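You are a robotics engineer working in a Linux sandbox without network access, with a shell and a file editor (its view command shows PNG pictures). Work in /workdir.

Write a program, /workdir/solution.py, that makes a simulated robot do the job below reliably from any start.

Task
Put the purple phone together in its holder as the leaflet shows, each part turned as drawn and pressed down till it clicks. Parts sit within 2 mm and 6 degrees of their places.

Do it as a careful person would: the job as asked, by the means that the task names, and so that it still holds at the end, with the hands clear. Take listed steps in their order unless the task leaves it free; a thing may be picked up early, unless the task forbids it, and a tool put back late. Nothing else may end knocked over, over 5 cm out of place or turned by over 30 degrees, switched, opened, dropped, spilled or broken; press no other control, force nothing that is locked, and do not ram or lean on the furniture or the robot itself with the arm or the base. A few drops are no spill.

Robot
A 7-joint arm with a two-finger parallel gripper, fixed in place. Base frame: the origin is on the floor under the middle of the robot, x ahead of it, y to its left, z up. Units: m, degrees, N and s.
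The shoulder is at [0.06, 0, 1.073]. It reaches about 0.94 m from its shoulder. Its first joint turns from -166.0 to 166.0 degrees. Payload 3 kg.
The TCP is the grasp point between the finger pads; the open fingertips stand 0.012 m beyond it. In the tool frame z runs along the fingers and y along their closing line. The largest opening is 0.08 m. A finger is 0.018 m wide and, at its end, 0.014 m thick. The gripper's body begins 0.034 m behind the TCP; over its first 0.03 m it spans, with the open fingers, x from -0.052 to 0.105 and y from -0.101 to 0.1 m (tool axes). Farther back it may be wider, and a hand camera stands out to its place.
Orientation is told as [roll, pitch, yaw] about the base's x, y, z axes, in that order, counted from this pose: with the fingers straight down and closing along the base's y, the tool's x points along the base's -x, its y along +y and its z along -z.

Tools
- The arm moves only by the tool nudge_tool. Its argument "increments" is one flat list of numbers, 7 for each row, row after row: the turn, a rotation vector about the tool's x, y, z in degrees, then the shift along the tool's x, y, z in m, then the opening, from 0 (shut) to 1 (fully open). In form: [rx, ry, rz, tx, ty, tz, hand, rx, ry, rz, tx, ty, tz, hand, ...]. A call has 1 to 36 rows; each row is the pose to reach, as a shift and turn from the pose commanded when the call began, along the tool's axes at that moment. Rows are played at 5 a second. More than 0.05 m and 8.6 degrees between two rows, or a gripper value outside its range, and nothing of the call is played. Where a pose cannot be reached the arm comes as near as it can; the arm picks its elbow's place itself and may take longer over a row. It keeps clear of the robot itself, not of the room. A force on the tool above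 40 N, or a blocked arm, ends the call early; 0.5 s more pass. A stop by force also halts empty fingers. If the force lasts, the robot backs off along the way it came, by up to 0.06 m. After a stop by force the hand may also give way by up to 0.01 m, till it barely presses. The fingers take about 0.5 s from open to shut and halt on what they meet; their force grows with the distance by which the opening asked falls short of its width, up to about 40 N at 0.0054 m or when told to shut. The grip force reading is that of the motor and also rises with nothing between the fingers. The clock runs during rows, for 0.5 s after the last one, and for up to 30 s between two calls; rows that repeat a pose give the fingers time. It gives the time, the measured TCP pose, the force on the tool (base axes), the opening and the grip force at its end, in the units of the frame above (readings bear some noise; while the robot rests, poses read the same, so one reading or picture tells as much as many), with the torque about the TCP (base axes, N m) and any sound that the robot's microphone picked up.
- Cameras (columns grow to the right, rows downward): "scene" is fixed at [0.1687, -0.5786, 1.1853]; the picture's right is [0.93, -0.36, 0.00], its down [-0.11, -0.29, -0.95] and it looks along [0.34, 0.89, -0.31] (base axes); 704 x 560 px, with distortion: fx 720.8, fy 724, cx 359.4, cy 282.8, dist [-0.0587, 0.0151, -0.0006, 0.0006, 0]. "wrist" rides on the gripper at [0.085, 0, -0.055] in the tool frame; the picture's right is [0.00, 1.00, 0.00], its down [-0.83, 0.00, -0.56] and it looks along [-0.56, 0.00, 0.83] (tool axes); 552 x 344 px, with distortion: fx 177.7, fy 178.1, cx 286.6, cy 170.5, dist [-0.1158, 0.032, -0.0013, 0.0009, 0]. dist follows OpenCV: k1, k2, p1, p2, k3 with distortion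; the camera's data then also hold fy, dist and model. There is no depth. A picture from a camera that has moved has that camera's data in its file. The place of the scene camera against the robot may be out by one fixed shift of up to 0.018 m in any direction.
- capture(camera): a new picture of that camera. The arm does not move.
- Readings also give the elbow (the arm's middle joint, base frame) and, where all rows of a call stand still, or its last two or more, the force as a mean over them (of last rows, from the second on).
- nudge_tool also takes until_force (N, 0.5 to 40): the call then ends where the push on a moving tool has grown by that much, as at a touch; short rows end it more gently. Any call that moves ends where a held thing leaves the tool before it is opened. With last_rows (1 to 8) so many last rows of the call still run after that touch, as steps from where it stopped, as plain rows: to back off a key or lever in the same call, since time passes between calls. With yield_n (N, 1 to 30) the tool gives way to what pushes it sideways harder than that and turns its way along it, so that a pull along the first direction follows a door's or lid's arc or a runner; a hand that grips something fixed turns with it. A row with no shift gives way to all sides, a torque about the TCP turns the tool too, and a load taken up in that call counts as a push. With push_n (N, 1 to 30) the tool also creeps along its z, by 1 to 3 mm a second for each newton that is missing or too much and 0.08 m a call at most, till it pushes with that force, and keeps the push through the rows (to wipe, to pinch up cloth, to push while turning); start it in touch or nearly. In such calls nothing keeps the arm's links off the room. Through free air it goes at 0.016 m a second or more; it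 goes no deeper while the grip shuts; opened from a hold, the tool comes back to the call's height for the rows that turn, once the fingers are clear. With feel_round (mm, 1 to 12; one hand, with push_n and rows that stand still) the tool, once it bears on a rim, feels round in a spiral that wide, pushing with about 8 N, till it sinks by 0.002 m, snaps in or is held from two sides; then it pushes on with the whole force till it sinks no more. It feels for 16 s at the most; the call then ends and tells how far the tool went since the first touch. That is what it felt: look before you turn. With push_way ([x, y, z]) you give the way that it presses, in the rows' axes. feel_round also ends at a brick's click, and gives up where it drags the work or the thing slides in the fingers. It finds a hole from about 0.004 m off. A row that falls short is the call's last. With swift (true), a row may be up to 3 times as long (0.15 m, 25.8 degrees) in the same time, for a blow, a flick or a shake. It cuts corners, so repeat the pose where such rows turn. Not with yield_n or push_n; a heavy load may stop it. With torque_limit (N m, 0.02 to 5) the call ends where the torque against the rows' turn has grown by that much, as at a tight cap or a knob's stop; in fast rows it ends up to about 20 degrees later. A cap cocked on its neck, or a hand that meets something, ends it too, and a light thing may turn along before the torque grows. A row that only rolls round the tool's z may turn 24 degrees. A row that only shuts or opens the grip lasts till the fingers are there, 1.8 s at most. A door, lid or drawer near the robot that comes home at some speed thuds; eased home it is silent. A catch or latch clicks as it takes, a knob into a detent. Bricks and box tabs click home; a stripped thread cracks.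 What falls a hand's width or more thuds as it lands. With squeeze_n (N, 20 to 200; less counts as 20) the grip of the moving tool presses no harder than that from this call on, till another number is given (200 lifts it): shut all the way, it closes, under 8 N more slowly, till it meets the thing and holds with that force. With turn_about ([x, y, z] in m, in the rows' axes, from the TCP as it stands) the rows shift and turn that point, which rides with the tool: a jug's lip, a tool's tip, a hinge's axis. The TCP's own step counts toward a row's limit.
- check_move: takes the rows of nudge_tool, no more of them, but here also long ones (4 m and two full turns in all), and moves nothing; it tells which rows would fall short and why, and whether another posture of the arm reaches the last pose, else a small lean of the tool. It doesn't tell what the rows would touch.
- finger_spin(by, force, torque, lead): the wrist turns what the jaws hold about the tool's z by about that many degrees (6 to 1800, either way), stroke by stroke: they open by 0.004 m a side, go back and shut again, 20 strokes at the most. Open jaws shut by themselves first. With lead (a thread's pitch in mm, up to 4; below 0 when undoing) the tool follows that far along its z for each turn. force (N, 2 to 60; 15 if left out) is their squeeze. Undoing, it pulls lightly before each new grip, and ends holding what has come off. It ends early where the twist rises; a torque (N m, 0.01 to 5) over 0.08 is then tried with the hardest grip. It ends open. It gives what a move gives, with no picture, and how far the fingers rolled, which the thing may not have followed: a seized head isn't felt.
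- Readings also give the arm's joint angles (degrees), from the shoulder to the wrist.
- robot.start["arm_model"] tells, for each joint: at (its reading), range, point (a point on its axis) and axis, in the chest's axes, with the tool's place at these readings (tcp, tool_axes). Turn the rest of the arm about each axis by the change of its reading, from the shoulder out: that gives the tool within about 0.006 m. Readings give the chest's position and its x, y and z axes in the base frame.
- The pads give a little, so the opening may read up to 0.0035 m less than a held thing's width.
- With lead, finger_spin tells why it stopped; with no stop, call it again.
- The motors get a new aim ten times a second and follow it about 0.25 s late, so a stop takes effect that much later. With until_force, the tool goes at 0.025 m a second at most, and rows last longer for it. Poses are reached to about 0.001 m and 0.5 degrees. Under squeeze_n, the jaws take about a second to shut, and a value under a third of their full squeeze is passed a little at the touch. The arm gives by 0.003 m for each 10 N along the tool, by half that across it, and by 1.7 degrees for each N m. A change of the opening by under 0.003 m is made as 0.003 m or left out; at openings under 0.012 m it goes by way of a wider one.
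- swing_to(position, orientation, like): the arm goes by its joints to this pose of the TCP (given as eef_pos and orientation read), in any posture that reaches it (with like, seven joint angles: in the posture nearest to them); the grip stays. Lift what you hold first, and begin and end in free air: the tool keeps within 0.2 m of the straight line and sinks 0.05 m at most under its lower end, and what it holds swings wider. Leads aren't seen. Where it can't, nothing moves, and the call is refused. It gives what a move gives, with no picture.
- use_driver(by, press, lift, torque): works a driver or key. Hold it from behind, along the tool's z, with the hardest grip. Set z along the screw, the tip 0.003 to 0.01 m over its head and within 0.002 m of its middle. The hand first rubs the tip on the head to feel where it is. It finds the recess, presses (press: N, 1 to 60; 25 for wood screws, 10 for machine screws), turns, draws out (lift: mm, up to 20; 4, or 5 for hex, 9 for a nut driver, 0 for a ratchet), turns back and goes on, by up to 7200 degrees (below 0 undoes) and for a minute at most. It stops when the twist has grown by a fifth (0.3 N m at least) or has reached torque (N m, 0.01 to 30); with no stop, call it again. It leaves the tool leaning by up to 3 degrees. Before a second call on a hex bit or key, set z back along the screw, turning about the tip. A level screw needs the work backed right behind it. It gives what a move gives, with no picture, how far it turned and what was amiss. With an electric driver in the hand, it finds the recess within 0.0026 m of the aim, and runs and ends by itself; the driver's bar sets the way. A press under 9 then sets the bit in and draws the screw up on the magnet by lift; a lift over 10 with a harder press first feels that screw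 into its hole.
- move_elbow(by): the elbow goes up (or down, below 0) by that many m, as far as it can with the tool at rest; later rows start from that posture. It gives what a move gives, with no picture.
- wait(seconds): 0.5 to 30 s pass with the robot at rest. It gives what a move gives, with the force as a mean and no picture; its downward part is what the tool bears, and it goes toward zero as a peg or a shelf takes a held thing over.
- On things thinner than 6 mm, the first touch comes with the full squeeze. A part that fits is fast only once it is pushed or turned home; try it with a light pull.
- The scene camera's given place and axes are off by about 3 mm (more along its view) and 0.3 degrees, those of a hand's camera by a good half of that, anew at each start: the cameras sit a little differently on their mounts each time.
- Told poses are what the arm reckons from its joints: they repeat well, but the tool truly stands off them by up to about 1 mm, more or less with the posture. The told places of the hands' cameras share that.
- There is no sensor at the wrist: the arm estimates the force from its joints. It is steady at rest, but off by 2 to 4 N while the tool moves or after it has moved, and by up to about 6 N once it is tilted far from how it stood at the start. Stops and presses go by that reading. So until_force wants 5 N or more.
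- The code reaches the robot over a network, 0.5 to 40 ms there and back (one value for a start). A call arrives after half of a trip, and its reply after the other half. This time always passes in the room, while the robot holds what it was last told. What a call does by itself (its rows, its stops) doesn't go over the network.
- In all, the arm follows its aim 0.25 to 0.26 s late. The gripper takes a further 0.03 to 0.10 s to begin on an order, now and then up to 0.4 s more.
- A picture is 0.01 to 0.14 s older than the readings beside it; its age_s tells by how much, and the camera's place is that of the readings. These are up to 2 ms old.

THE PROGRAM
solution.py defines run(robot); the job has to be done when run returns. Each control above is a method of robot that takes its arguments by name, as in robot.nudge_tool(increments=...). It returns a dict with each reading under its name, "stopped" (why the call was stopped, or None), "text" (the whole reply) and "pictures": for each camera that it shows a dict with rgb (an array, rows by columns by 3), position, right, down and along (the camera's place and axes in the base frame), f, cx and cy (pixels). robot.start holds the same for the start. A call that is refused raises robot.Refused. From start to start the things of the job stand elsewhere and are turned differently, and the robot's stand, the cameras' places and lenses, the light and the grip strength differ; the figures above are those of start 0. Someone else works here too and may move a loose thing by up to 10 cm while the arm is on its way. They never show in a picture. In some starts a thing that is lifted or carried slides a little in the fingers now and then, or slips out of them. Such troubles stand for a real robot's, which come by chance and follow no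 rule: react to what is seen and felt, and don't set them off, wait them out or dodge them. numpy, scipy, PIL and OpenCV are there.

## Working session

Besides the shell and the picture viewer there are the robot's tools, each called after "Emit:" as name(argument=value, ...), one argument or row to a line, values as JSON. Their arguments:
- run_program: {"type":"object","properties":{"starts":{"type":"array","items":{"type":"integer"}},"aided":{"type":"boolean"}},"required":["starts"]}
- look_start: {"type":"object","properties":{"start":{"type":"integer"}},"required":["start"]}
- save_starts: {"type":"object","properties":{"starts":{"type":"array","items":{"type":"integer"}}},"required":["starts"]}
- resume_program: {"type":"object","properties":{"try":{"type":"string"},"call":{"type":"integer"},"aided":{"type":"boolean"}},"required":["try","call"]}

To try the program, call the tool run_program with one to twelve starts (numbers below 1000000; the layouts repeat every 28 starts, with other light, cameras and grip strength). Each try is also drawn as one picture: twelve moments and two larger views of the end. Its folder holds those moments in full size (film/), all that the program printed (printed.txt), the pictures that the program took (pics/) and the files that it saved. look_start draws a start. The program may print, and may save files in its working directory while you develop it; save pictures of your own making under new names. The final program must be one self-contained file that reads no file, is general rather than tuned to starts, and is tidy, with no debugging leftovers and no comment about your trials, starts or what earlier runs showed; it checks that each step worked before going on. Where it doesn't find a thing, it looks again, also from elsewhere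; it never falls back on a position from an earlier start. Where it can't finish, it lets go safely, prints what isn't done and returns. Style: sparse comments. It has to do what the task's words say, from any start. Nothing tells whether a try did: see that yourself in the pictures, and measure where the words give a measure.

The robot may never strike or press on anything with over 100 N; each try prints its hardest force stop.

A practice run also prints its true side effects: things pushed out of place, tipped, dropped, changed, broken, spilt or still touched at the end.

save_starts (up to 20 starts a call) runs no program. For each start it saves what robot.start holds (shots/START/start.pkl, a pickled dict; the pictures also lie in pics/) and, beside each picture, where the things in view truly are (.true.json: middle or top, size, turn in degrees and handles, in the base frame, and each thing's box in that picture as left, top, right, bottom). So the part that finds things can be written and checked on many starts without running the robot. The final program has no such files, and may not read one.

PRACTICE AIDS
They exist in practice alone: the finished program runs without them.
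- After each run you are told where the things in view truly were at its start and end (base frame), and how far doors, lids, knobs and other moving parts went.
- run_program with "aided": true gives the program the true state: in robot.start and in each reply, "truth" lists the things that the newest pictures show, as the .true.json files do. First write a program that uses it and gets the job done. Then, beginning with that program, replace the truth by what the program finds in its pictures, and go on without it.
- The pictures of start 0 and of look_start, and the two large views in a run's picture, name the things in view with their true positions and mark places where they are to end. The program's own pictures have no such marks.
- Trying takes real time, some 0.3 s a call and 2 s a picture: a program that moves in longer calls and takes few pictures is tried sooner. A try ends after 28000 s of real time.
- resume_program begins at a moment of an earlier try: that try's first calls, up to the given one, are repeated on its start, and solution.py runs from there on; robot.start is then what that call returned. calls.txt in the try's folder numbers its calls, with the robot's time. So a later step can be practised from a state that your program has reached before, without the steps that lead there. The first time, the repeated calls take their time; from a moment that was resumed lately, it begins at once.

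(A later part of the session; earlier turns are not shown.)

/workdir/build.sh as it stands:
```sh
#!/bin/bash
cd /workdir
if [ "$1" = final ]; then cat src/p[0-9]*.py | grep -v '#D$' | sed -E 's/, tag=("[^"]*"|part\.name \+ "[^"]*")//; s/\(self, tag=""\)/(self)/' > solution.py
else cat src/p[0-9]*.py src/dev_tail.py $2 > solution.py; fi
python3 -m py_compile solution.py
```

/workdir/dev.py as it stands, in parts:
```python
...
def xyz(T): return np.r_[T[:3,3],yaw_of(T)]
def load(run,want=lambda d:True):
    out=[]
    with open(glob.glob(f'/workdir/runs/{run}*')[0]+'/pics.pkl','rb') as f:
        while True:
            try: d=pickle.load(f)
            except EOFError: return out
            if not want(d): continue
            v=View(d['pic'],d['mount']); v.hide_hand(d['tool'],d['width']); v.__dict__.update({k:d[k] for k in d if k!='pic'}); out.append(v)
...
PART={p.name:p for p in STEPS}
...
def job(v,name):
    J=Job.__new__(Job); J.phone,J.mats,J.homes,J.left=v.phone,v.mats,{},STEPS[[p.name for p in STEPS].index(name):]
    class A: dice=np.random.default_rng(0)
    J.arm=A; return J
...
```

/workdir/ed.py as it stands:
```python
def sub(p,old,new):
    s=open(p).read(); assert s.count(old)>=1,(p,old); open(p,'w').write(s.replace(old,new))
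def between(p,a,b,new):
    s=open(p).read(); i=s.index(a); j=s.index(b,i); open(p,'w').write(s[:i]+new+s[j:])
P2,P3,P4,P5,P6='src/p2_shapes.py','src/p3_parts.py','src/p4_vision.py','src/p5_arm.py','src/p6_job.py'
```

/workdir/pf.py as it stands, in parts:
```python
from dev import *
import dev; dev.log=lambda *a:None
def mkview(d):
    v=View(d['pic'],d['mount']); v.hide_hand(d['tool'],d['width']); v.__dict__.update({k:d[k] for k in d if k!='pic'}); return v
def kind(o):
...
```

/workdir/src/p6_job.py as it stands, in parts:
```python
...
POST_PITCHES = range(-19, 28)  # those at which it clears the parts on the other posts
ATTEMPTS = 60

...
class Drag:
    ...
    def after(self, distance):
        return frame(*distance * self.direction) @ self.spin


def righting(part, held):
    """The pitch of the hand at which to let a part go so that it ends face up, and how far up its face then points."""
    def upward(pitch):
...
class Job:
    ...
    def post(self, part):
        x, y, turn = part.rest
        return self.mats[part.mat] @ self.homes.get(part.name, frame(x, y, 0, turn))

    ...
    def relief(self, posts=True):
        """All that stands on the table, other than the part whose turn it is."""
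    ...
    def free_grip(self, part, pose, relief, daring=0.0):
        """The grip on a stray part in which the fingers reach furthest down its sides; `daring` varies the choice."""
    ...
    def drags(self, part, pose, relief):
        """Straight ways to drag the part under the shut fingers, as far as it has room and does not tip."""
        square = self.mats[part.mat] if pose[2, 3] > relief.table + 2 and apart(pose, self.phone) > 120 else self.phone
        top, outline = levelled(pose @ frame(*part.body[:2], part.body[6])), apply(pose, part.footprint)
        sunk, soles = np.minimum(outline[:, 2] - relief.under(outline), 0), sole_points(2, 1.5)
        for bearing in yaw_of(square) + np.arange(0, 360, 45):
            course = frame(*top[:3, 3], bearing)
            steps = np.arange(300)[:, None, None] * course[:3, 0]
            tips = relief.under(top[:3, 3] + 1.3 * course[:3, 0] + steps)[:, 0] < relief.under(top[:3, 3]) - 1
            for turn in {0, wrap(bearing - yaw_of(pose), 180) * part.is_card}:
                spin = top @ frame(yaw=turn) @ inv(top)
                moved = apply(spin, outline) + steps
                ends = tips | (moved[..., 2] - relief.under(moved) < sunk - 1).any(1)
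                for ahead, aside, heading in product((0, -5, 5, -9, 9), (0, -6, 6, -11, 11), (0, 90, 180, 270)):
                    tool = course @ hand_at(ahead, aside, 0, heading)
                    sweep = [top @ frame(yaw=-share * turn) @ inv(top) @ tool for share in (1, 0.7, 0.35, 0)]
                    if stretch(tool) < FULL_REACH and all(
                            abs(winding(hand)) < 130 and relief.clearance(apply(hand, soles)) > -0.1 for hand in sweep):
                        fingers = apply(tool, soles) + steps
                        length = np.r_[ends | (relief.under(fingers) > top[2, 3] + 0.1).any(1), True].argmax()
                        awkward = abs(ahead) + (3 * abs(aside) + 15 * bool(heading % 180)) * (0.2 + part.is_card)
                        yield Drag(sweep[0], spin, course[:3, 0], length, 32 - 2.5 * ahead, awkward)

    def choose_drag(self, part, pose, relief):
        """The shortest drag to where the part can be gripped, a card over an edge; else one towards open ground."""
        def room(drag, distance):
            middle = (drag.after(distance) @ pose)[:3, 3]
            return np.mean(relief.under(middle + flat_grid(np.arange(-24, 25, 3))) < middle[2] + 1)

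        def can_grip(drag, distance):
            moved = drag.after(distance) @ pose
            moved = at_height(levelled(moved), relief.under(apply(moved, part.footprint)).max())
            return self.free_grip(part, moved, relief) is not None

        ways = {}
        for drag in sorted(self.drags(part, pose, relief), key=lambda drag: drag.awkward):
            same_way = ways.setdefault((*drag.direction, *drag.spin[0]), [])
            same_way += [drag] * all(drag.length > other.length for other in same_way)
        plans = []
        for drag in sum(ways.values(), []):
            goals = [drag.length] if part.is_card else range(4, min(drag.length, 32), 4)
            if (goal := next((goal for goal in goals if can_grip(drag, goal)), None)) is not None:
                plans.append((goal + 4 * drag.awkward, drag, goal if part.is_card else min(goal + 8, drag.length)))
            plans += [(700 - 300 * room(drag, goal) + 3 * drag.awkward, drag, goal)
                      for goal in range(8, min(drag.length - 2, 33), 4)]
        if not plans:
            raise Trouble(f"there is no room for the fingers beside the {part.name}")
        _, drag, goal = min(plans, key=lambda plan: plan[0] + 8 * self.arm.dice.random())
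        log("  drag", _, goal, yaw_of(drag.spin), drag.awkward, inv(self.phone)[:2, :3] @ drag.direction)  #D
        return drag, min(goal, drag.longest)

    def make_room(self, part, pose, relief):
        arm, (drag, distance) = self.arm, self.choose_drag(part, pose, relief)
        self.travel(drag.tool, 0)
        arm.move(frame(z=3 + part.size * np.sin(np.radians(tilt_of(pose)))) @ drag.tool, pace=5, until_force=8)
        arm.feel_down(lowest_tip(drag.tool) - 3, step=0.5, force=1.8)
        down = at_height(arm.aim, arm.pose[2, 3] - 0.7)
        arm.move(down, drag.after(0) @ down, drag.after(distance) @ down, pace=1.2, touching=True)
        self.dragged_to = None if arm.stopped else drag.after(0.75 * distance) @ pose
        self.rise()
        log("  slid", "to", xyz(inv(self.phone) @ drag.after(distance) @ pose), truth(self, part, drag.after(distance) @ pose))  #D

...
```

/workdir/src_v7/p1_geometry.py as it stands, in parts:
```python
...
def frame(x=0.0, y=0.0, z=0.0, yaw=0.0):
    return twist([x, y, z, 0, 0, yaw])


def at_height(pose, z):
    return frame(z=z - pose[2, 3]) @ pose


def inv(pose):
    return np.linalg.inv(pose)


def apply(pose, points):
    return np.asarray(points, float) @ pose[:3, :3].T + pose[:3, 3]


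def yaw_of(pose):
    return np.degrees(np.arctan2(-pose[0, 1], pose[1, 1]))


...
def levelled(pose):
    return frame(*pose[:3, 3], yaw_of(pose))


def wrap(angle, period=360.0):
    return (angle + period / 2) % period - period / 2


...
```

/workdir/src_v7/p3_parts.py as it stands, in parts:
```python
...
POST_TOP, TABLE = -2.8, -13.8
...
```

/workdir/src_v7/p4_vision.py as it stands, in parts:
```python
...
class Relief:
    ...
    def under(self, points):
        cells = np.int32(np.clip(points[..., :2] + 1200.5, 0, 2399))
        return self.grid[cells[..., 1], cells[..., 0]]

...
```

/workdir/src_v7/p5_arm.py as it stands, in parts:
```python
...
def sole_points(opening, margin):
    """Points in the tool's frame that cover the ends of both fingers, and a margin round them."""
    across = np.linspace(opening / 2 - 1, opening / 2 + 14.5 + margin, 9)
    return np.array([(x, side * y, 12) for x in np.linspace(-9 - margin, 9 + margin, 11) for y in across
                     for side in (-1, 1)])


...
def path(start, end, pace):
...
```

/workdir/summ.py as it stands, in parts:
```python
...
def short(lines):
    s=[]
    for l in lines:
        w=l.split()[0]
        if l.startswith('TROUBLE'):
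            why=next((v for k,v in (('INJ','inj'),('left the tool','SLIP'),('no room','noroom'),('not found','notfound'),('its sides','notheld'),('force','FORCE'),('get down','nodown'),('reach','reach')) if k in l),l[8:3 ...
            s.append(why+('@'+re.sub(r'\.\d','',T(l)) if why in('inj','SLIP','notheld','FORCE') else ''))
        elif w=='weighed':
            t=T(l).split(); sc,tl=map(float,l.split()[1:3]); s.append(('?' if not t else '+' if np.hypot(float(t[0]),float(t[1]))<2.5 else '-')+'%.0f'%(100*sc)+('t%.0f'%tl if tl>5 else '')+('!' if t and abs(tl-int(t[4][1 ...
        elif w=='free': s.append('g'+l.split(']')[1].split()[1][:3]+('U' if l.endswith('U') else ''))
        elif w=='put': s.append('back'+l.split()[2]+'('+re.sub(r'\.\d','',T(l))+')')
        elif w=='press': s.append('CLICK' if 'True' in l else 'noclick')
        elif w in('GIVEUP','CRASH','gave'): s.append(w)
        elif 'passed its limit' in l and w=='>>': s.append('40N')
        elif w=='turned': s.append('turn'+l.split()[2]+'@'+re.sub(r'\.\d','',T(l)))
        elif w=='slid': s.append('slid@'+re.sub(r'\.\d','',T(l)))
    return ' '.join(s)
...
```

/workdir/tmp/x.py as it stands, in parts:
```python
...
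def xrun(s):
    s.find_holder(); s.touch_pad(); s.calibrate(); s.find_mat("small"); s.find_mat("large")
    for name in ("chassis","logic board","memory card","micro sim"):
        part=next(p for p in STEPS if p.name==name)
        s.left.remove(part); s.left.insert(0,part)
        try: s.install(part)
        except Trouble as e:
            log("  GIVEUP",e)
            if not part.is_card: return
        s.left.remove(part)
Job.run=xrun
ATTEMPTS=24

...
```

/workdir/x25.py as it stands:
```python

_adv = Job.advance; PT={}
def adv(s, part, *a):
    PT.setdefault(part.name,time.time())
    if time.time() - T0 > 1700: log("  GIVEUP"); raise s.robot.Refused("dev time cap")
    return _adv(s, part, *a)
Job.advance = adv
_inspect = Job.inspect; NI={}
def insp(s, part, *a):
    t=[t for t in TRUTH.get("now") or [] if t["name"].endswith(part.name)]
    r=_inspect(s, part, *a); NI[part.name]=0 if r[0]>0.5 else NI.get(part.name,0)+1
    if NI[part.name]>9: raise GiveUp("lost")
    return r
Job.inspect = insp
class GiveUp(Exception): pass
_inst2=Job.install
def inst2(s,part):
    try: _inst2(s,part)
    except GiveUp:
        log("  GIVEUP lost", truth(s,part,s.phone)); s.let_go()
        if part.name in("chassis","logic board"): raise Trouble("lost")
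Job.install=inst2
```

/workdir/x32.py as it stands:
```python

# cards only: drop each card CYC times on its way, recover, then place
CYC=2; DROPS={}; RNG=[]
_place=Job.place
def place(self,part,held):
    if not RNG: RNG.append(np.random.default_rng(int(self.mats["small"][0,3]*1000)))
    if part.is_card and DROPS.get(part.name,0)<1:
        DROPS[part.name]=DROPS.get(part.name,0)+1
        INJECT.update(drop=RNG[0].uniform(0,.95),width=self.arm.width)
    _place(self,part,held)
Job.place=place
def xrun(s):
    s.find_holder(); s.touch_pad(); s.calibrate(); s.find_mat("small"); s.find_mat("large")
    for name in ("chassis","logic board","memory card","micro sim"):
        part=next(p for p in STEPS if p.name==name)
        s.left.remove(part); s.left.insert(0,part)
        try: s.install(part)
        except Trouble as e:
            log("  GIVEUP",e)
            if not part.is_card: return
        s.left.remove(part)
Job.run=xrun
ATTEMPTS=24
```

```bash
cd /workdir && grep -A22 CRASH runs/063_start1/log.txt | tail -4 | cut -c1-200; sed -i 's/        w=l.split()\[0\]/        w=(l.split() or [""])[0]/' summ.py; python3 summ.py 063_start2 | cut -c1-700;  python3 summ.py 063_start3 | cut -c1-500; python3 summ.py 063_start2 memory 9000 | grep -vE "^reading" | cut -c1-150 | head -70
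```

```text
    if time.time() - T0 > 1700: log("  GIVEUP"); raise s.robot.Refused("dev time cap")
                                                 ^^^^^^^^^^^^^^^^^^^^^^^^^^^^^^^^^^^^^
Refused: dev time cap

== runs/063_start2
memory c inj@101 -103 -15 y5 t0 +209 slid@-2 0 -1 y1 t0 +210 slid@-1 -0 -1 y0 t0 +210 slid@0 -0 -1 y1 t0 +204 slid@-0 -1 -1 y0 t0 +208 slid@-0 -0 -1 y-0 t0 +203 slid@-0 -0 -1 y0 t0 +206 slid@-0 -0 -1 y0 t0 +203 slid@-0 -0 -1 y-0 t0 +204 slid@-0 -1 -1 y1 t0 +206 slid@-0 -0 -2 y1 t0 +203 slid@-0 -0 -1 y1 t0 +190 slid@0 -0 -2 y0 t0 +206 slid@-0 -0 -1 y0 t0 +206 slid@-0 -0 -1 y0 t0 +203 slid@-0 -0 -2 y0 t0 +203 slid@-0 -0 -2 y-0 
micro si inj@94 -103 -15 y4 t0 -0t97 +179 slid@-5 0 -1 y1 t0 +154 slid@-1 0 -1 y0 t0 +113 slid@0 -0 -1 y1 t0 -85t180 slid@-9 17 -4 y-4 t0 -47t37 -55t20 -0t83 -0t61 g3.2 back-19(-150 -15 -12 y-5 t0) notheld@132 -101 -15 y1 t0 -106t46 g8.6 back27(-149 -15 -12 y-5 t0) gave 40N gave noclick -16t166 -0t78 -0t84 +86 slid@-0 -0 -1 y1 t0 +117 slid@-0 -0 -1 y0 t0 +119 slid@-0 -0 -1 y1 t0 +123 slid@-0 -0 -1 y1 t0 +118 slid@-0 -0 -1 y0 
== runs/063_start3
memory c inj@240 -89 -11 y-6 t0 +237 slid@-8 -0 -0 y28 t0 +258 slid@-3 -0 -0 y19 t0 +241 slid@-0 0 -0 y-0 t0 +239 slid@-0 -0 -0 y-0 t0 +242 slid@-0 -1 -0 y0 t0 +235 slid@-0 -0 -0 y0 t0 +234 slid@-0 -0 -1 y38 t0 +232 slid@-0 -0 -0 y14 t0 +233 slid@-1 -0 -0 y0 t0 +231 slid@-0 -0 -0 y0 t0 +228 slid@0 -0 -0 y8 t0 +228 slid@0 -0 -1 y-19 t0 +223 slid@0 0 -0 y15 t0 +226 slid@0 -0 -1 y10 t0 +225 slid@0 -1 -1 y-14 t0 +226 slid@0 -0 -0
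micro si inj@85 -74 -14 y-9 t0 -0t80 +179 slid@0 -2 -0 y1 t0 +171 slid@-0 -1 -0 y0 t0 +160 slid@0 -1 -0 y1 t0 +151 slid@0 -1 -0 y-0 t0 +159 slid@0 -1 -0 y1 t0 +160 slid@0 -1 -0 y0 t0 +157 slid@-0 -1 -0 y-0 t0 +162 slid@0 -1 -0 y1 t0 +158 slid@0 -1 -0 y0 t0 +156 slid@0 -1 -0 y0 t0 +159 slid@0 -1 -0 y-0 t0 +157 slid@-0 -1 -0 y0 t0 +155 slid@0 -2 -0 y1 t0 +160 slid@-0 -1 -0 y0 t0 +150 slid@-0 -1 -0 y1 t0 +154 slid@-0 -1 -0 y1 t0
== runs/063_start2
search [ 0. -0.  0.  0.] 0.98
refine [-0.02  0.08 -0.07 -0.11] 0.85 T<0.1 -0.1 -1.4 y-0 t0>
gripped 11 10.0 11.2 T<0.1 -0.1 -0.5 y-0 t1>
>> INJECTED: the held thing left the tool None [] [-0.5, 1.6, 1.3] [25.4, 37.6, 38.5, 125.3, -44.7, 31.8, -38.1]
TROUBLE INJECTED: the held thing left the tool T<101.5 -103.4 -15.3 y5 t0>
sightings [(101.0, -103.0, 0.9), (408.0, -215.0, 0.06), (154.0, -249.0, 0.04), (191.0, -239.0, 0.02), (147.0, -244.0, 0.02)] T<101.5 -103.4 -15.3 y5 t
weighed 2.09 0.0 T<0.3 -0.5 -1.8 y0 t0>
edge -238.5 23.56 3.12
drag 52.0 32 -4.76 5.0 [1. 0.]
slid to [ 133.2  -102.95  -13.8     0.  ] T<-2.7 0.3 -1.5 y1 t0>
weighed 2.1 0.0 T<0.3 -0.4 -1.8 y1 t0>
edge -239.0 24.07 2.92
drag 23.0 3 -0.11 5.0 [1. 0.]
slid to [ 133.26 -102.26  -13.8     0.  ] T<-1.3 -0.4 -1.5 y0 t0>
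weighed 2.1 0.0 T<0.0 -0.1 -1.8 y-0 t0>
edge -239.0 23.8 2.39
drag 21.0 1 -0.15 5.0 [1. 0.]
slid to [ 132.93 -102.55  -13.8    -0.  ] T<0.4 -0.1 -1.5 y1 t0>
weighed 2.04 0.0 T<0.7 -0.5 -1.8 y0 t0>
edge -238.5 24.84 3.43
drag 20.0 0 -0.66 5.0 [1. 0.]
slid to [ 132.67 -102.15  -13.8    -0.  ] T<-0.0 -1.2 -1.5 y0 t0>
weighed 2.08 0.0 T<0.0 -1.1 -2.3 y-0 t0>
edge -239.0 23.03 3.05
drag 21.0 1 0.0 5.0 [1. 0.]
slid to [ 133.6  -102.24  -13.34    0.12] T<-0.2 -0.4 -1.9 y-0 t0>
weighed 2.03 0.0 T<0.4 -0.7 -2.2 y-1 t0>
edge -239.0 22.82 2.68
drag 21.0 1 -0.63 5.0 [1. 0.]
slid to [ 133.94 -101.92  -13.4    -0.  ] T<-0.6 -0.7 -1.9 y0 t0>
weighed 2.06 0.0 T<0.4 -0.5 -2.3 y0 t0>
edge -239.0 24.94 3.05
drag 21.0 1 0.27 5.0 [1. 0.]
slid to [ 133.97 -102.15  -13.35    0.  ] T<-0.6 -0.5 -1.9 y0 t0>
weighed 2.03 0.0 T<0.2 -0.7 -2.2 y-0 t0>
edge -238.5 22.47 2.51
drag 21.0 1 0.0 5.0 [1. 0.]
slid to [ 134.14 -101.9   -13.42    0.15] T<-0.8 -0.7 -1.9 y-0 t0>
weighed 2.04 0.0 T<0.3 -1.0 -2.3 y-0 t0>
edge -238.5 24.52 3.06
drag 21.0 1 -0.0 5.0 [1. 0.]
slid to [ 134.01 -101.64  -13.35    0.4 ] T<-0.7 -1.0 -1.9 y1 t0>
weighed 2.06 0.0 T<0.3 -0.8 -2.3 y1 t0>
edge -239.0 25.22 3.03
drag 21.0 1 0.0 5.0 [1. 0.]
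slid to [ 134.01 -101.82  -13.31    0.44] T<-0.7 -0.8 -2.0 y1 t0>
weighed 2.03 0.0 T<0.3 -0.9 -2.2 y1 t0>
edge -239.0 25.58 3.6
drag 21.0 1 -0.0 5.0 [1. 0.]
slid to [ 134.06 -101.77  -13.4     0.53] T<-0.7 -0.9 -1.9 y1 t0>
weighed 1.9 0.0 T<0.3 -0.9 -2.5 y0 t0>
edge -238.5 22.5 2.68
drag 20.0 0 -0.87 5.0 [1. 0.]
slid to [ 133.07 -101.79  -13.15   -0.  ] T<0.3 -0.8 -2.1 y0 t0>
weighed 2.06 0.0 T<0.2 -0.8 -2.2 y-0 t0>
edge -239.0 22.06 2.72
drag 21.0 1 -0.18 5.0 [1. 0.]
slid to [ 134.2  -101.86  -13.44   -0.  ] T<-0.8 -0.8 -1.8 y0 t0>
weighed 2.06 0.0 T<0.4 -0.7 -1.9 y0 t0>
edge -239.0 24.05 2.92
drag 21.0 1 -0.0 5.0 [1. 0.]
slid to [ 133.97 -101.94  -13.73    0.  ] T<-0.6 -0.7 -1.5 y0 t0>
weighed 2.03 0.0 T<0.3 -0.4 -2.6 y-1 t0>
edge -239.0 23.93 2.59
drag 21.0 1 -1.13 5.0 [1. 0.]
slid to [ 134.   -102.23  -13.02   -0.  ] T<-0.6 -0.4 -2.3 y0 t0>
weighed 2.03 0.0 T<0.3 -0.5 -2.5 y-0 t0>
edge -239.0 23.16 2.68
drag 21.0 1 0.0 5.0 [1. 0.]
```

```bash
cd /workdir && cat > t34.py <<'E'
from ed import *
sub(P6,'''            moved = at_height(levelled(moved), relief.under(apply(moved, part.footprint)).max())
            return''','''            if not part.is_card:
                moved = at_height(levelled(moved), np.median(relief.under(apply(moved, part.footprint))))
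            return''')
E
python3 t34.py
cat > sim.py <<'E'
# offline drag planner test: sim.py zone n
from dev import *
import os
zone,n=sys.argv[1],int(sys.argv[2]); verbose=len(sys.argv)>3
if not os.path.exists('tmp/lay.pkl'):
    L=[]
    for r in sorted(glob.glob('runs/06[013]*')):
        with open(r+'/pics.pkl','rb') as f:
            for k in range(16): d=pickle.load(f)
        if len(d['mats'])==2: L.append((d['phone'],d['mats']))
    pickle.dump(L,open('tmp/lay.pkl','wb'))
L=pickle.load(open('tmp/lay.pkl','rb')); rng=np.random.default_rng(1)
def log(*a):
    if verbose: print(*a)
res=[]
for k in range(n):
    class V: phone,mats=L[rng.integers(len(L))]
    name=['memory card','micro sim'][k%2]; part=PART[name]; J=job(V,name); J.edge=J.phone@frame(0,-239.5,TABLE); R=J.relief()
    while True:
        if zone=='mat': pose=J.mats['small']@frame(rng.uniform(-105,105),rng.uniform(-90,0),-8,rng.uniform(-180,180))
        if zone=='post': pose=J.post(part)@frame(rng.normal(0,12),rng.normal(0,14),-8,rng.normal(0,30))
        if zone=='table': pose=J.phone@frame(rng.uniform(0,150),rng.uniform(-130,-50),TABLE,rng.normal(0,25))
        if zone=='gap': pose=J.phone@frame(rng.uniform(100,150),rng.uniform(-50,0),TABLE,rng.normal(0,25))
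        if zone=='plate': pose=J.phone@frame(rng.uniform(0,100),rng.uniform(-50,-20),-7.8,rng.normal(0,25))
        u=R.under(apply(pose,part.footprint))
        if np.abs(u-pose[2,3]).max()<0.3: break
    t0=time.time(); out='LONG'; aw=[]; p0=pose
    for a in range(25):
        est=pose@frame(*rng.normal(0,.3,2),0,rng.normal(0,.7))
        g=J.free_grip(part,est,R)
        if g is not None: out='ok'; break
        try: d,dist=J.choose_drag(part,est,R)
        except Trouble: out='NOROOM'; break
        f=rng.uniform(.45,.75) if pose[2,3]>R.table+2 and zone!='plate' else rng.uniform(.85,.98)
        pose=frame(*d.direction*f*dist)@pose@frame(yaw=0.85*yaw_of(d.spin)); aw.append(round(d.awkward))
        if R.under(pose[:3,3])<pose[2,3]-1: out='FELL'; break
    res.append((out,a,max(aw,default=0))); print(out,a,aw,xyz(inv(J.phone)@p0)[[0,1,3]].round(),xyz(inv(J.phone)@pose)[[0,1,3]].round(),'%.1fs'%((time.time()-t0)/(a+1)),flush=True)
print(zone,{o:sum(r[0]==o for r in res) for o in('ok','LONG','NOROOM','FELL')},np.mean([r[1] for r in res]))
E
nproc; (timeout 250 python3 sim.py mat 10 > tmp/s1.txt &  timeout 250 python3 sim.py table 8 > tmp/s2.txt; wait); cat tmp/s1.txt tmp/s2.txt
```

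```text
2Traceback (most recent call last):
Traceback (most recent call last):
  File "/workdir/sim.py", line 9, in <module>
    for k in range(16): d=pickle.load(f)
                          ~~~~~~~~~~~^^^
EOFError: Ran out of input
  File "/workdir/sim.py", line 9, in <module>
    for k in range(16): d=pickle.load(f)
                          ~~~~~~~~~~~^^^
EOFError: Ran out of input
```

```bash
cd /workdir && python3 - <<'E'
from ed import *
sub('sim.py',"for k in range(16): d=pickle.load(f)","""try:
                for k in range(16): d=pickle.load(f)
            except EOFError: pass""")
E
timeout 250 python3 sim.py mat 0 >/dev/null 2>&1; (timeout 250 python3 sim.py mat 10 > tmp/s1.txt &  timeout 250 python3 sim.py table 8 > tmp/s2.txt; wait); cat tmp/s1.txt tmp/s2.txt
```

```text
  drag 36.0 16 18.86 5.0 [ 0.99 -0.15]
  drag 7.0 7 2.43 0.0 [ 0.99 -0.15]
  drag 2.0 2 0.72 0.0 [ 0.99 -0.15]
ok 3 [5, 0, 0] [ 307. -118.  153.] [ 322. -120.  172.] 1.5s
  drag 133.0 61 80.95 18.0 [-1.    0.08]
  drag 146.4 40 10.1 26.6 [-1.    0.08]
  drag 9.0 9 2.44 0.0 [-1.    0.08]
  drag 4.0 4 -0.88 0.0 [-1.    0.08]
ok 4 [18, 27, 0, 0] [203. -85. -84.] [144. -80.  -5.] 1.6s
  drag 260.0 188 -0.0 18.0 [-0.08  1.  ]
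  drag 185.0 113 0.0 18.0 [-1.   -0.08]
  drag 183.4 97 88.92 21.6 [-1.   -0.08]
  drag 151.0 79 13.13 18.0 [-1.   -0.08]
  drag 130.0 58 0.0 18.0 [-1.   -0.08]
  drag 195.4 37 1.98 39.6 [-1.   -0.08]
  drag 25.0 25 -0.0 0.0 [-0.65 -0.76]
  drag 9.0 9 0.0 0.0 [-1.   -0.08]
  drag 3.0 3 -0.0 0.0 [-1.   -0.08]
ok 9 [18, 18, 22, 18, 18, 40, 0, 0, 0] [269. -56.  95.] [ 158.  -50. -176.] 1.7s
  drag 179.0 71 36.61 27.0 [1.   0.09]
  drag 95.0 95 0.0 0.0 [ 0.77 -0.64]
  drag 52.0 52 6.32 0.0 [1.   0.09]
  drag 29.0 29 -0.0 0.0 [1.   0.09]
  drag 7.0 7 0.0 0.0 [1.   0.09]
  drag 4.0 4 0.0 0.0 [1.   0.09]
  drag 3.0 3 0.0 0.0 [0.64 0.77]
ok 7 [27, 0, 0, 0, 0, 0, 0] [292. -89. -32.] [364. -95.   4.] 2.1s
  drag 241.4 83 -72.81 39.6 [-1. -0.]
  drag 135.0 63 -11.47 18.0 [-1. -0.]
  drag 114.0 42 0.0 18.0 [-1. -0.]
  drag 94.0 22 -2.55 18.0 [-1. -0.]
  drag 11.0 11 -0.0 0.0 [-1. -0.]
  drag 4.0 4 1.45 0.0 [-1. -0.]
ok 6 [40, 18, 18, 18, 0, 0] [ 224. -126. -107.] [ 142. -126. -179.] 1.6s
  drag 228.4 70 68.31 39.6 [ 0.99 -0.15]
  drag 204.4 46 10.8 39.6 [ 0.99 -0.15]
  drag 76.0 40 0.0 9.0 [0.8 0.6]
  drag 54.0 34 -0.0 5.0 [0.8 0.6]
  drag 16.0 16 -0.0 0.0 [ 0.99 -0.15]
  drag 7.0 7 0.0 0.0 [ 0.99 -0.15]
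  drag 2.0 2 1.41 0.0 [ 0.99 -0.15]
ok 7 [40, 40, 9, 5, 0, 0, 0] [259. -76. -77.] [328. -74.  -9.] 1.8s
  drag 210.4 52 39.12 39.6 [-1.   -0.08]
  drag 188.4 30 7.62 39.6 [-1.   -0.08]
  drag 22.0 22 -0.0 0.0 [-0.76  0.65]
  drag 5.0 5 0.84 0.0 [-1.   -0.08]
  drag 3.0 3 0.0 0.0 [-0.65 -0.76]
ok 5 [40, 40, 0, 0, 0] [209. -56. -36.] [157. -50.   4.] 1.5s
  drag 400.0 32 0.0 0.0 [ 0.7  -0.71]
  drag 51.0 51 -48.54 0.0 [ 1.   -0.01]
  drag 29.0 29 -7.32 0.0 [ 1.   -0.01]
  drag 15.0 15 0.0 0.0 [ 1.   -0.01]
  drag 9.0 9 -0.0 0.0 [ 0.7  -0.71]
  drag 5.0 5 0.0 0.0 [0.71 0.7 ]
ok 6 [0, 0, 0, 0, 0, 0] [ 280. -133. -132.] [ 344. -149. -180.] 1.8s
  drag 9.0 9 -77.98 0.0 [-1. -0.]
  drag 5.0 5 -12.08 0.0 [-1. -0.]
  drag 3.0 3 -0.0 0.0 [-1. -0.]
ok 3 [0, 0, 0] [ 151. -129. -102.] [ 142. -129. -178.] 1.8s
  drag 102.0 30 13.51 18.0 [-1.    0.04]
  drag 23.0 23 -0.0 0.0 [-0.74 -0.68]
  drag 5.0 5 -0.0 0.0 [-1.    0.04]
  drag 3.0 3 0.0 0.0 [-1.    0.04]
ok 4 [18, 0, 0, 0] [ 160. -134.  -15.] [ 131. -144.   -3.] 1.5s
mat {'ok': 10, 'LONG': 0, 'NOROOM': 0, 'FELL': 0} 5.4
  drag 142.0 142 -76.78 0.0 [ 0. -1.]
  drag 111.0 111 -11.2 0.0 [ 0. -1.]
  drag 83.0 83 0.0 0.0 [ 0. -1.]
  drag 55.0 55 -1.6 0.0 [ 0. -1.]
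  drag 26.0 26 0.89 0.0 [ 0. -1.]
  drag 3.0 3 0.0 0.0 [-0.71 -0.71]
ok 6 [0, 0, 0, 0, 0, 0] [ 47. -96. -13.] [  45. -238.  -89.] 2.2s
  drag 113.0 113 87.33 0.0 [ 0. -1.]
  drag 83.0 83 13.02 0.0 [ 0. -1.]
  drag 55.0 55 0.0 0.0 [ 0. -1.]
  drag 27.0 27 1.36 0.0 [ 0. -1.]
ok 4 [0, 0, 0, 0] [  69. -125.    3.] [  69. -237.   89.] 2.2s
  drag 160.0 160 -65.12 0.0 [ 0. -1.]
  drag 130.0 130 -10.27 0.0 [ 0. -1.]
  drag 101.0 101 -1.89 0.0 [ 0. -1.]
  drag 73.0 73 1.28 0.0 [ 0. -1.]
  drag 43.0 43 -0.0 0.0 [ 0. -1.]
  drag 15.0 15 -0.0 0.0 [ 0. -1.]
ok 6 [0, 0, 0, 0, 0, 0] [  1. -78. -25.] [   1. -237.  -89.] 2.2s
  drag 140.0 140 -86.05 0.0 [-0. -1.]
  drag 110.0 110 -14.72 0.0 [-0. -1.]
  drag 80.0 80 -0.0 0.0 [-0. -1.]
  drag 52.0 52 -0.0 0.0 [-0. -1.]
  drag 24.0 24 -0.0 0.0 [-0. -1.]
ok 5 [0, 0, 0, 0, 0] [ 27. -98.  -2.] [  27. -237.  -88.] 2.3s
  drag 230.4 144 75.08 21.6 [-0. -1.]
  drag 136.0 116 10.41 5.0 [-0. -1.]
  drag 98.0 98 0.93 0.0 [-0. -1.]
  drag 67.0 67 0.02 0.0 [-0. -1.]
  drag 37.0 37 -0.0 0.0 [-0. -1.]
  drag 9.0 9 -0.0 0.0 [-0. -1.]
ok 6 [22, 5, 0, 0, 0, 0] [100. -94.  17.] [ 100. -237.   90.] 2.0s
  drag 206.4 120 -60.28 21.6 [ 0. -1.]
  drag 164.0 92 -9.51 18.0 [ 0. -1.]
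  drag 64.0 64 -0.0 0.0 [ 0. -1.]
  drag 34.0 34 -1.26 0.0 [ 0. -1.]
  drag 5.0 5 -0.0 0.0 [ 0. -1.]
ok 5 [22, 18, 0, 0, 0] [  79. -118.  -29.] [  79. -237.  -89.] 2.0s
  drag 109.0 109 -47.41 0.0 [ 0. -1.]
  drag 80.0 80 -8.05 0.0 [ 0. -1.]
  drag 51.0 51 -0.0 0.0 [ 0. -1.]
  drag 22.0 22 -1.21 0.0 [ 0. -1.]
  drag 4.0 4 0.0 0.0 [ 0.71 -0.71]
ok 5 [0, 0, 0, 0, 0] [  76. -129.  -42.] [  78. -238.  -90.] 2.4s
  drag 406.23 28 -0.0 0.0 [-1. -0.]
  drag 156.0 156 42.98 0.0 [ 0. -1.]
  drag 128.0 128 8.21 0.0 [ 0. -1.]
  drag 100.0 100 1.6 0.0 [ 0. -1.]
  drag 72.0 72 -0.0 0.0 [ 0. -1.]
  drag 45.0 45 -0.48 0.0 [ 0. -1.]
  drag 17.0 17 0.0 0.0 [ 0. -1.]
ok 7 [0, 0, 0, 0, 0, 0, 0] [119. -82.  46.] [  92. -237.   90.] 2.2s
table {'ok': 8, 'LONG': 0, 'NOROOM': 0, 'FELL': 0} 5.5
```

```bash
cd /workdir && cat > t35.py <<'E'
from ed import *
sub(P6,'sole_points(2, 1.5)','sole_points(0, 1.5)')
sub(P6,'product((0, -5, 5, -9, 9), (0, -6, 6, -11, 11), (0, 90, 180, 270))','product((0, -5, 5, -9, 9), (0, -3, 3, -7, 7, -11, 11), range(0, 360, 90))')
sub(P6,'''awkward = abs(ahead) + (3 * abs(aside) + 15 * bool(heading % 180)) * (0.2 + part.is_card)''',
'''askew = abs(wrap(bearing - yaw_of(pose) - turn, 180)) / 20 + heading % 180 / 4
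                        awkward = ahead ** 2 / 8 + (aside ** 2 / 2 + askew) * (1 if part.is_card else 0.2)''')
sub(P6,'''                plans.append((goal + 4 * drag.awkward, drag, goal if part.is_card else min(goal + 8, drag.length)))
            plans += [(700 - 300 * room(drag, goal) + 3 * drag.awkward, drag, goal)
                      for goal in range(8, min(drag.length - 2, 33), 4)]''','''                plans.append((drag.cost(goal), drag, goal if part.is_card else min(goal + 8, drag.length)))
            plans += [(1200 - 900 * room(drag, goal) + 0.3 * drag.cost(goal), drag, goal)
                      for goal in range(8, min(drag.length - 2, 33), 4)]''')
sub(P6,'''        return frame(*distance * self.direction) @ self.spin
''','''        return frame(*distance * self.direction) @ self.spin

    def cost(self, distance):
        return distance + (distance + 20) * self.awkward / 4
''')
sub('sim.py','''def log(*a):
    if verbose: print(*a)''','''if not verbose: log=lambda *a: None''')
sub('sim.py',"res=[]","import dev\nif not verbose: dev.log=log\nres=[]")
E
python3 t35.py; (timeout 400 python3 sim.py post 16 > tmp/s1.txt &  timeout 400 python3 sim.py mat 16 > tmp/s2.txt; wait); cat tmp/s1.txt tmp/s2.txt
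```

```text
ok 2 [24, 0] [314. -83. -90.] [326. -85. -10.] 1.7s
ok 6 [0, 0, 0, 0, 0, 0] [ 269. -147.    0.] [ 357. -154.   -5.] 1.9s
ok 3 [0, 0, 0] [ 324. -120.   12.] [ 344. -118.    4.] 1.9s
ok 6 [13, 5, 0, 0, 0, 0] [ 275. -132.    1.] [ 344. -123.    5.] 2.0s
ok 5 [3, 0, 0, 0, 0] [ 318. -146.   13.] [ 356. -163.   -4.] 2.3s
ok 9 [11, 4, 4, 0, 0, 0, 0, 0, 0] [ 260. -129.  -29.] [ 301. -203.  -91.] 2.1s
ok 3 [3, 0, 0] [ 311. -146.   27.] [ 339. -149.   -6.] 2.0s
ok 7 [24, 0, 0, 0, 0, 0, 0] [ 247. -104.  -31.] [ 320. -127.   -9.] 2.5s
ok 5 [2, 0, 0, 0, 0] [329. -77.   6.] [380. -86.   4.] 2.6s
LONG 24 [18, 25, 13, 26, 24, 24, 24, 25, 24, 24, 5, 15, 2, 7, 4, 8, 5, 4, 4, 4, 5, 8, 5, 5, 4] [237. -83. -21.] [240. -97. -40.] 1.7s
ok 7 [9, 0, 4, 4, 2, 0, 0] [277. -89.  -1.] [330. -64.  -8.] 2.3s
ok 6 [4, 4, 4, 2, 0, 0] [251. -67. -24.] [330. -64.  -8.] 2.3s
ok 4 [4, 0, 0, 0] [ 311. -145.    1.] [ 339. -148.   -7.] 1.9s
ok 11 [10, 0, 0, 0, 0, 0, 0, 0, 0, 0, 0] [270. -64.   5.] [376. -35.   5.] 2.2s
ok 5 [7, 0, 0, 0, 0] [334. -84. -34.] [361. -78.  -1.] 2.2s
ok 6 [7, 0, 0, 0, 0, 0] [ 267. -142.  -57.] [ 305. -203.  -91.] 2.2s
post {'ok': 15, 'LONG': 1, 'NOROOM': 0, 'FELL': 0} 6.8125
ok 3 [3, 0, 0] [ 307. -118.  153.] [ 322. -120.  171.] 2.2s
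ok 5 [0, 4, 4, 0, 0] [203. -85. -84.] [144. -84. 176.] 2.3s
ok 7 [0, 4, 4, 4, 0, 0, 0] [ 255.  -89. -131.] [ 362. -101.   -4.] 2.5s
ok 7 [3, 0, 0, 4, 0, 0, 0] [ 193.  -77. -162.] [145. -85. 175.] 2.4s
ok 4 [4, 3, 0, 0] [295. -44. -44.] [333. -40.   6.] 2.1s
ok 14 [0, 0, 0, 0, 0, 0, 0, 0, 0, 0, 0, 0, 0, 0] [179. -42.   1.] [329. -71.  -9.] 2.8s
ok 2 [24, 0] [ 348. -116.   94.] [ 360. -117.  174.] 1.7s
ok 6 [4, 0, 0, 0, 0, 0] [ 273.  -86. -127.] [ 337.  -94. -175.] 2.3s
ok 3 [0, 0, 0] [ 151. -129. -102.] [ 142. -129. -178.] 2.1s
ok 5 [4, 3, 0, 0, 0] [ 160. -134.  -15.] [ 131. -133.   -2.] 2.1s
ok 4 [0, 0, 0, 0] [ 311. -146.  -44.] [ 349. -147.   -3.] 2.5s
ok 12 [0, 0, 0, 0, 0, 0, 0, 0, 0, 0, 0, 0] [172. -58. 101.] [328. -74. 171.] 2.4s
ok 5 [0, 0, 0, 0, 0] [ 161. -100.  -17.] [105. -92. -10.] 2.0s
ok 5 [13, 2, 0, 0, 0] [ 149. -138.  177.] [ 124. -154.  179.] 1.9s
ok 8 [4, 0, 0, 0, 0, 0, 0, 0] [ 231.  -67. -141.] [329. -74. 171.] 2.6s
ok 11 [0, 0, 4, 4, 2, 0, 0, 0, 0, 0, 0] [226. -78. -29.] [344. -97.  -1.] 2.5s
mat {'ok': 16, 'LONG': 0, 'NOROOM': 0, 'FELL': 0} 6.3125
```

```bash
cd /workdir && for g in mat table; do grep -h "DRAG $g [01] " runs/062*/log.txt | awk '{print $6}' | sort -n | tr '\n' ' '; echo; done; python3 summ.py 063_start1 memory 12000 | grep -E "^(drag|slid)" | cut -c1-110 | head -12;  python3 summ.py 063_start3 memory 12000 | grep -E "^(drag|slid)" | cut -c1-110 | head -16
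```

```text
0.09 0.12 0.31 0.39 0.45 0.47 0.47 0.48 0.48 0.49 0.52 0.52 0.52 0.53 0.54 0.54 0.54 0.54 0.54 0.55 0.55 0.56 0.56 0.56 0.56 0.57 0.57 0.57 0.58 0.58 0.58 0.58 0.59 0.59 0.59 0.59 0.59 0.59 0.60 0.60 0.61 0.61 0.62 0.62 0.62 0.63 0.63 0.63 0.64 0.64 0.64 0.64 0.64 0.64 0.65 0.65 0.65 0.65 0.65 0.65 0.66 0.66 0.66 0.67 0.68 0.68 0.68 0.68 0.68 0.69 0.69 0.69 0.70 0.70 0.70 0.70 0.70 0.71 0.72 0.73 0.73 0.76 0.78 0.79 0.82 0.82 0.84 
0.00 0.83 0.83 0.83 0.83 0.84 0.84 0.86 0.86 0.86 0.88 0.89 0.89 0.89 0.89 0.89 0.89 0.89 0.91 0.91 0.91 0.92 0.92 0.92 0.92 0.93 0.93 0.93 0.95 0.95 0.95 0.96 0.96 0.98 0.98 0.99 0.99 0.99 0.99 1.01 1.01 1.02 
drag 27.0 7 -0.0 5.0 [ 0.08 -1.  ]
slid to [338.42 -52.33 -10.8    3.47] T<-0.0 4.2 -0.5 y1 t0>
drag 24.0 4 0.0 5.0 [ 0.76 -0.65]
slid to [341.26 -51.39 -10.8    3.79] T<-1.9 3.4 -0.5 y0 t0>
drag 24.0 4 0.0 5.0 [ 0.76 -0.65]
slid to [341.35 -51.53 -10.8    3.66] T<-1.1 2.4 -0.5 y-1 t0>
drag 23.0 3 -0.0 5.0 [ 0.76 -0.65]
slid to [341.87 -51.8  -10.8    3.64] T<-0.6 1.7 -0.5 y-1 t0>
drag 22.0 2 -0.0 5.0 [ 0.76 -0.65]
slid to [342.02 -51.68 -10.8    3.58] T<-0.8 1.6 -0.5 y-0 t0>
drag 21.0 1 0.0 5.0 [ 0.76 -0.65]
slid to [341.53 -51.42 -10.8    3.43] T<-0.4 0.3 -0.5 y-0 t0>
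drag 37.0 17 -44.95 5.0 [ 0.62 -0.78]
slid to [ 251.6  -102.01  -10.8   -51.53] T<-8.3 -0.1 -0.8 y28 t0>
drag 29.0 9 -27.16 5.0 [ 0.62 -0.78]
slid to [ 251.9  -102.18  -10.8   -51.53] T<-3.6 -0.4 -0.8 y19 t0>
drag 22.0 2 -0.0 5.0 [-0.11 -0.99]
slid to [ 249.28 -101.06  -10.8   -32.75] T<-0.2 0.4 -0.8 y-0 t0>
drag 21.0 1 -0.0 5.0 [-0.11 -0.99]
slid to [ 249.09 -100.81  -10.8   -32.71] T<-0.7 -0.2 -0.8 y-0 t0>
drag 21.0 1 0.0 5.0 [ 0.62 -0.78]
slid to [ 249.41 -101.04  -10.8   -32.92] T<-0.6 -1.1 -0.8 y0 t0>
drag 21.0 1 0.0 5.0 [ 0.62 -0.78]
slid to [ 249.52 -101.41  -10.8   -33.19] T<-0.0 -0.3 -0.8 y0 t0>
drag 21.0 1 -63.68 5.0 [-0.11 -0.99]
slid to [ 249.28 -101.76  -10.42  -96.53] T<-0.0 -0.9 -1.2 y38 t0>
drag 21.0 1 -38.01 5.0 [-0.11 -0.99]
slid to [ 248.66 -101.96  -10.8   -96.53] T<-0.3 -0.3 -0.8 y14 t0>
```

```bash
cd /workdir && cat > t36.py <<'E'
from ed import *
sub(P6,'''            middle = (drag.after(distance) @ pose)[:3, 3]
''','''            middle = (drag.after(FOLLOW * distance) @ pose)[:3, 3]
''')
sub(P6,'drag.after(0.75 * distance)','drag.after(FOLLOW * distance)')
sub(P6,'''ATTEMPTS = 60''','''FOLLOW = 0.7                   # the share of the fingers' way that a dragged part goes along
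ATTEMPTS = 60''')
sub(P6,'key=lambda plan: plan[0] + 8 * self.arm.dice.random())','key=lambda plan: plan[0] * self.arm.dice.uniform(0.9, 1.1))')
sub(P6,'for goal in range(8, min(drag.length - 2, 33), 4)]','for goal in range(6, min(drag.length - 2, 33), 4)]')
E
python3 t36.py; (timeout 200 python3 sim.py post 12 > tmp/s1.txt &  (timeout 100 python3 sim.py plate 8; timeout 100 python3 sim.py gap 6) > tmp/s2.txt; wait); cat tmp/s1.txt tmp/s2.txt
```

```text
ok 2 [24, 0] [314. -83. -90.] [326. -85. -10.] 1.9s
ok 6 [0, 0, 0, 0, 0, 0] [ 269. -147.    0.] [ 357. -154.   -4.] 2.1s
ok 3 [0, 0, 0] [ 324. -120.   12.] [ 344. -118.    4.] 2.0s
ok 6 [9, 0, 0, 0, 0, 0] [ 275. -132.    1.] [ 344. -118.    4.] 2.1s
ok 5 [3, 0, 0, 0, 0] [ 318. -146.   13.] [ 356. -163.   -4.] 2.3s
ok 9 [7, 8, 3, 0, 0, 0, 0, 0, 0] [ 260. -129.  -29.] [ 350. -143.   -1.] 2.0s
ok 3 [3, 0, 0] [ 311. -146.   27.] [ 339. -149.   -8.] 1.9s
ok 7 [24, 0, 4, 0, 0, 0, 0] [ 247. -104.  -31.] [ 320. -127.   -8.] 2.4s
ok 5 [2, 0, 0, 0, 0] [329. -77.   6.] [380. -86.   4.] 2.6s
LONG 24 [30, 11, 8, 13, 6, 4, 12, 5, 4, 5, 8, 4, 4, 8, 12, 5, 8, 6, 3, 4, 3, 4, 8, 2, 0] [237. -83. -21.] [ 315. -105.    6.] 1.9s
ok 6 [9, 4, 4, 2, 0, 0] [277. -89.  -1.] [328. -73.  -9.] 2.1s
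ok 2 [31, 50] [ 89. -30.  19.] [100. -30.   3.] 0.6s
ok 2 [58, 50] [ 87. -31.  17.] [100. -31.   3.] 0.5s
ok 2 [35, 0] [ 11. -44.  15.] [ 11. -52.  88.] 1.4s
ok 2 [35, 0] [  8. -44. -12.] [  8. -51. -87.] 1.3s
ok 1 [50] [ 92. -30. -23.] [100. -30.  -3.] 0.5s
ok 2 [57, 0] [ 16. -42.  -9.] [ 16. -50. -89.] 1.3s
ok 1 [8] [ 89. -23.  11.] [100. -23.   3.] 0.6s
ok 1 [28] [ 90. -29.  14.] [ 99. -29.   2.] 0.5s
plate {'ok': 8, 'LONG': 0, 'NOROOM': 0, 'FELL': 0} 1.625
NOROOM 0 [] [108.  -3. -91.] [108.  -3. -91.] 0.3s
```

```bash
cd /workdir && pkill -f sim.py; sed -i 's/^ATTEMPTS=24/ATTEMPTS=15/' x32.py && cat x32.py x25.py > tmp/x.py && ./build.sh dev tmp/x.py
```

```text
(no output)
```

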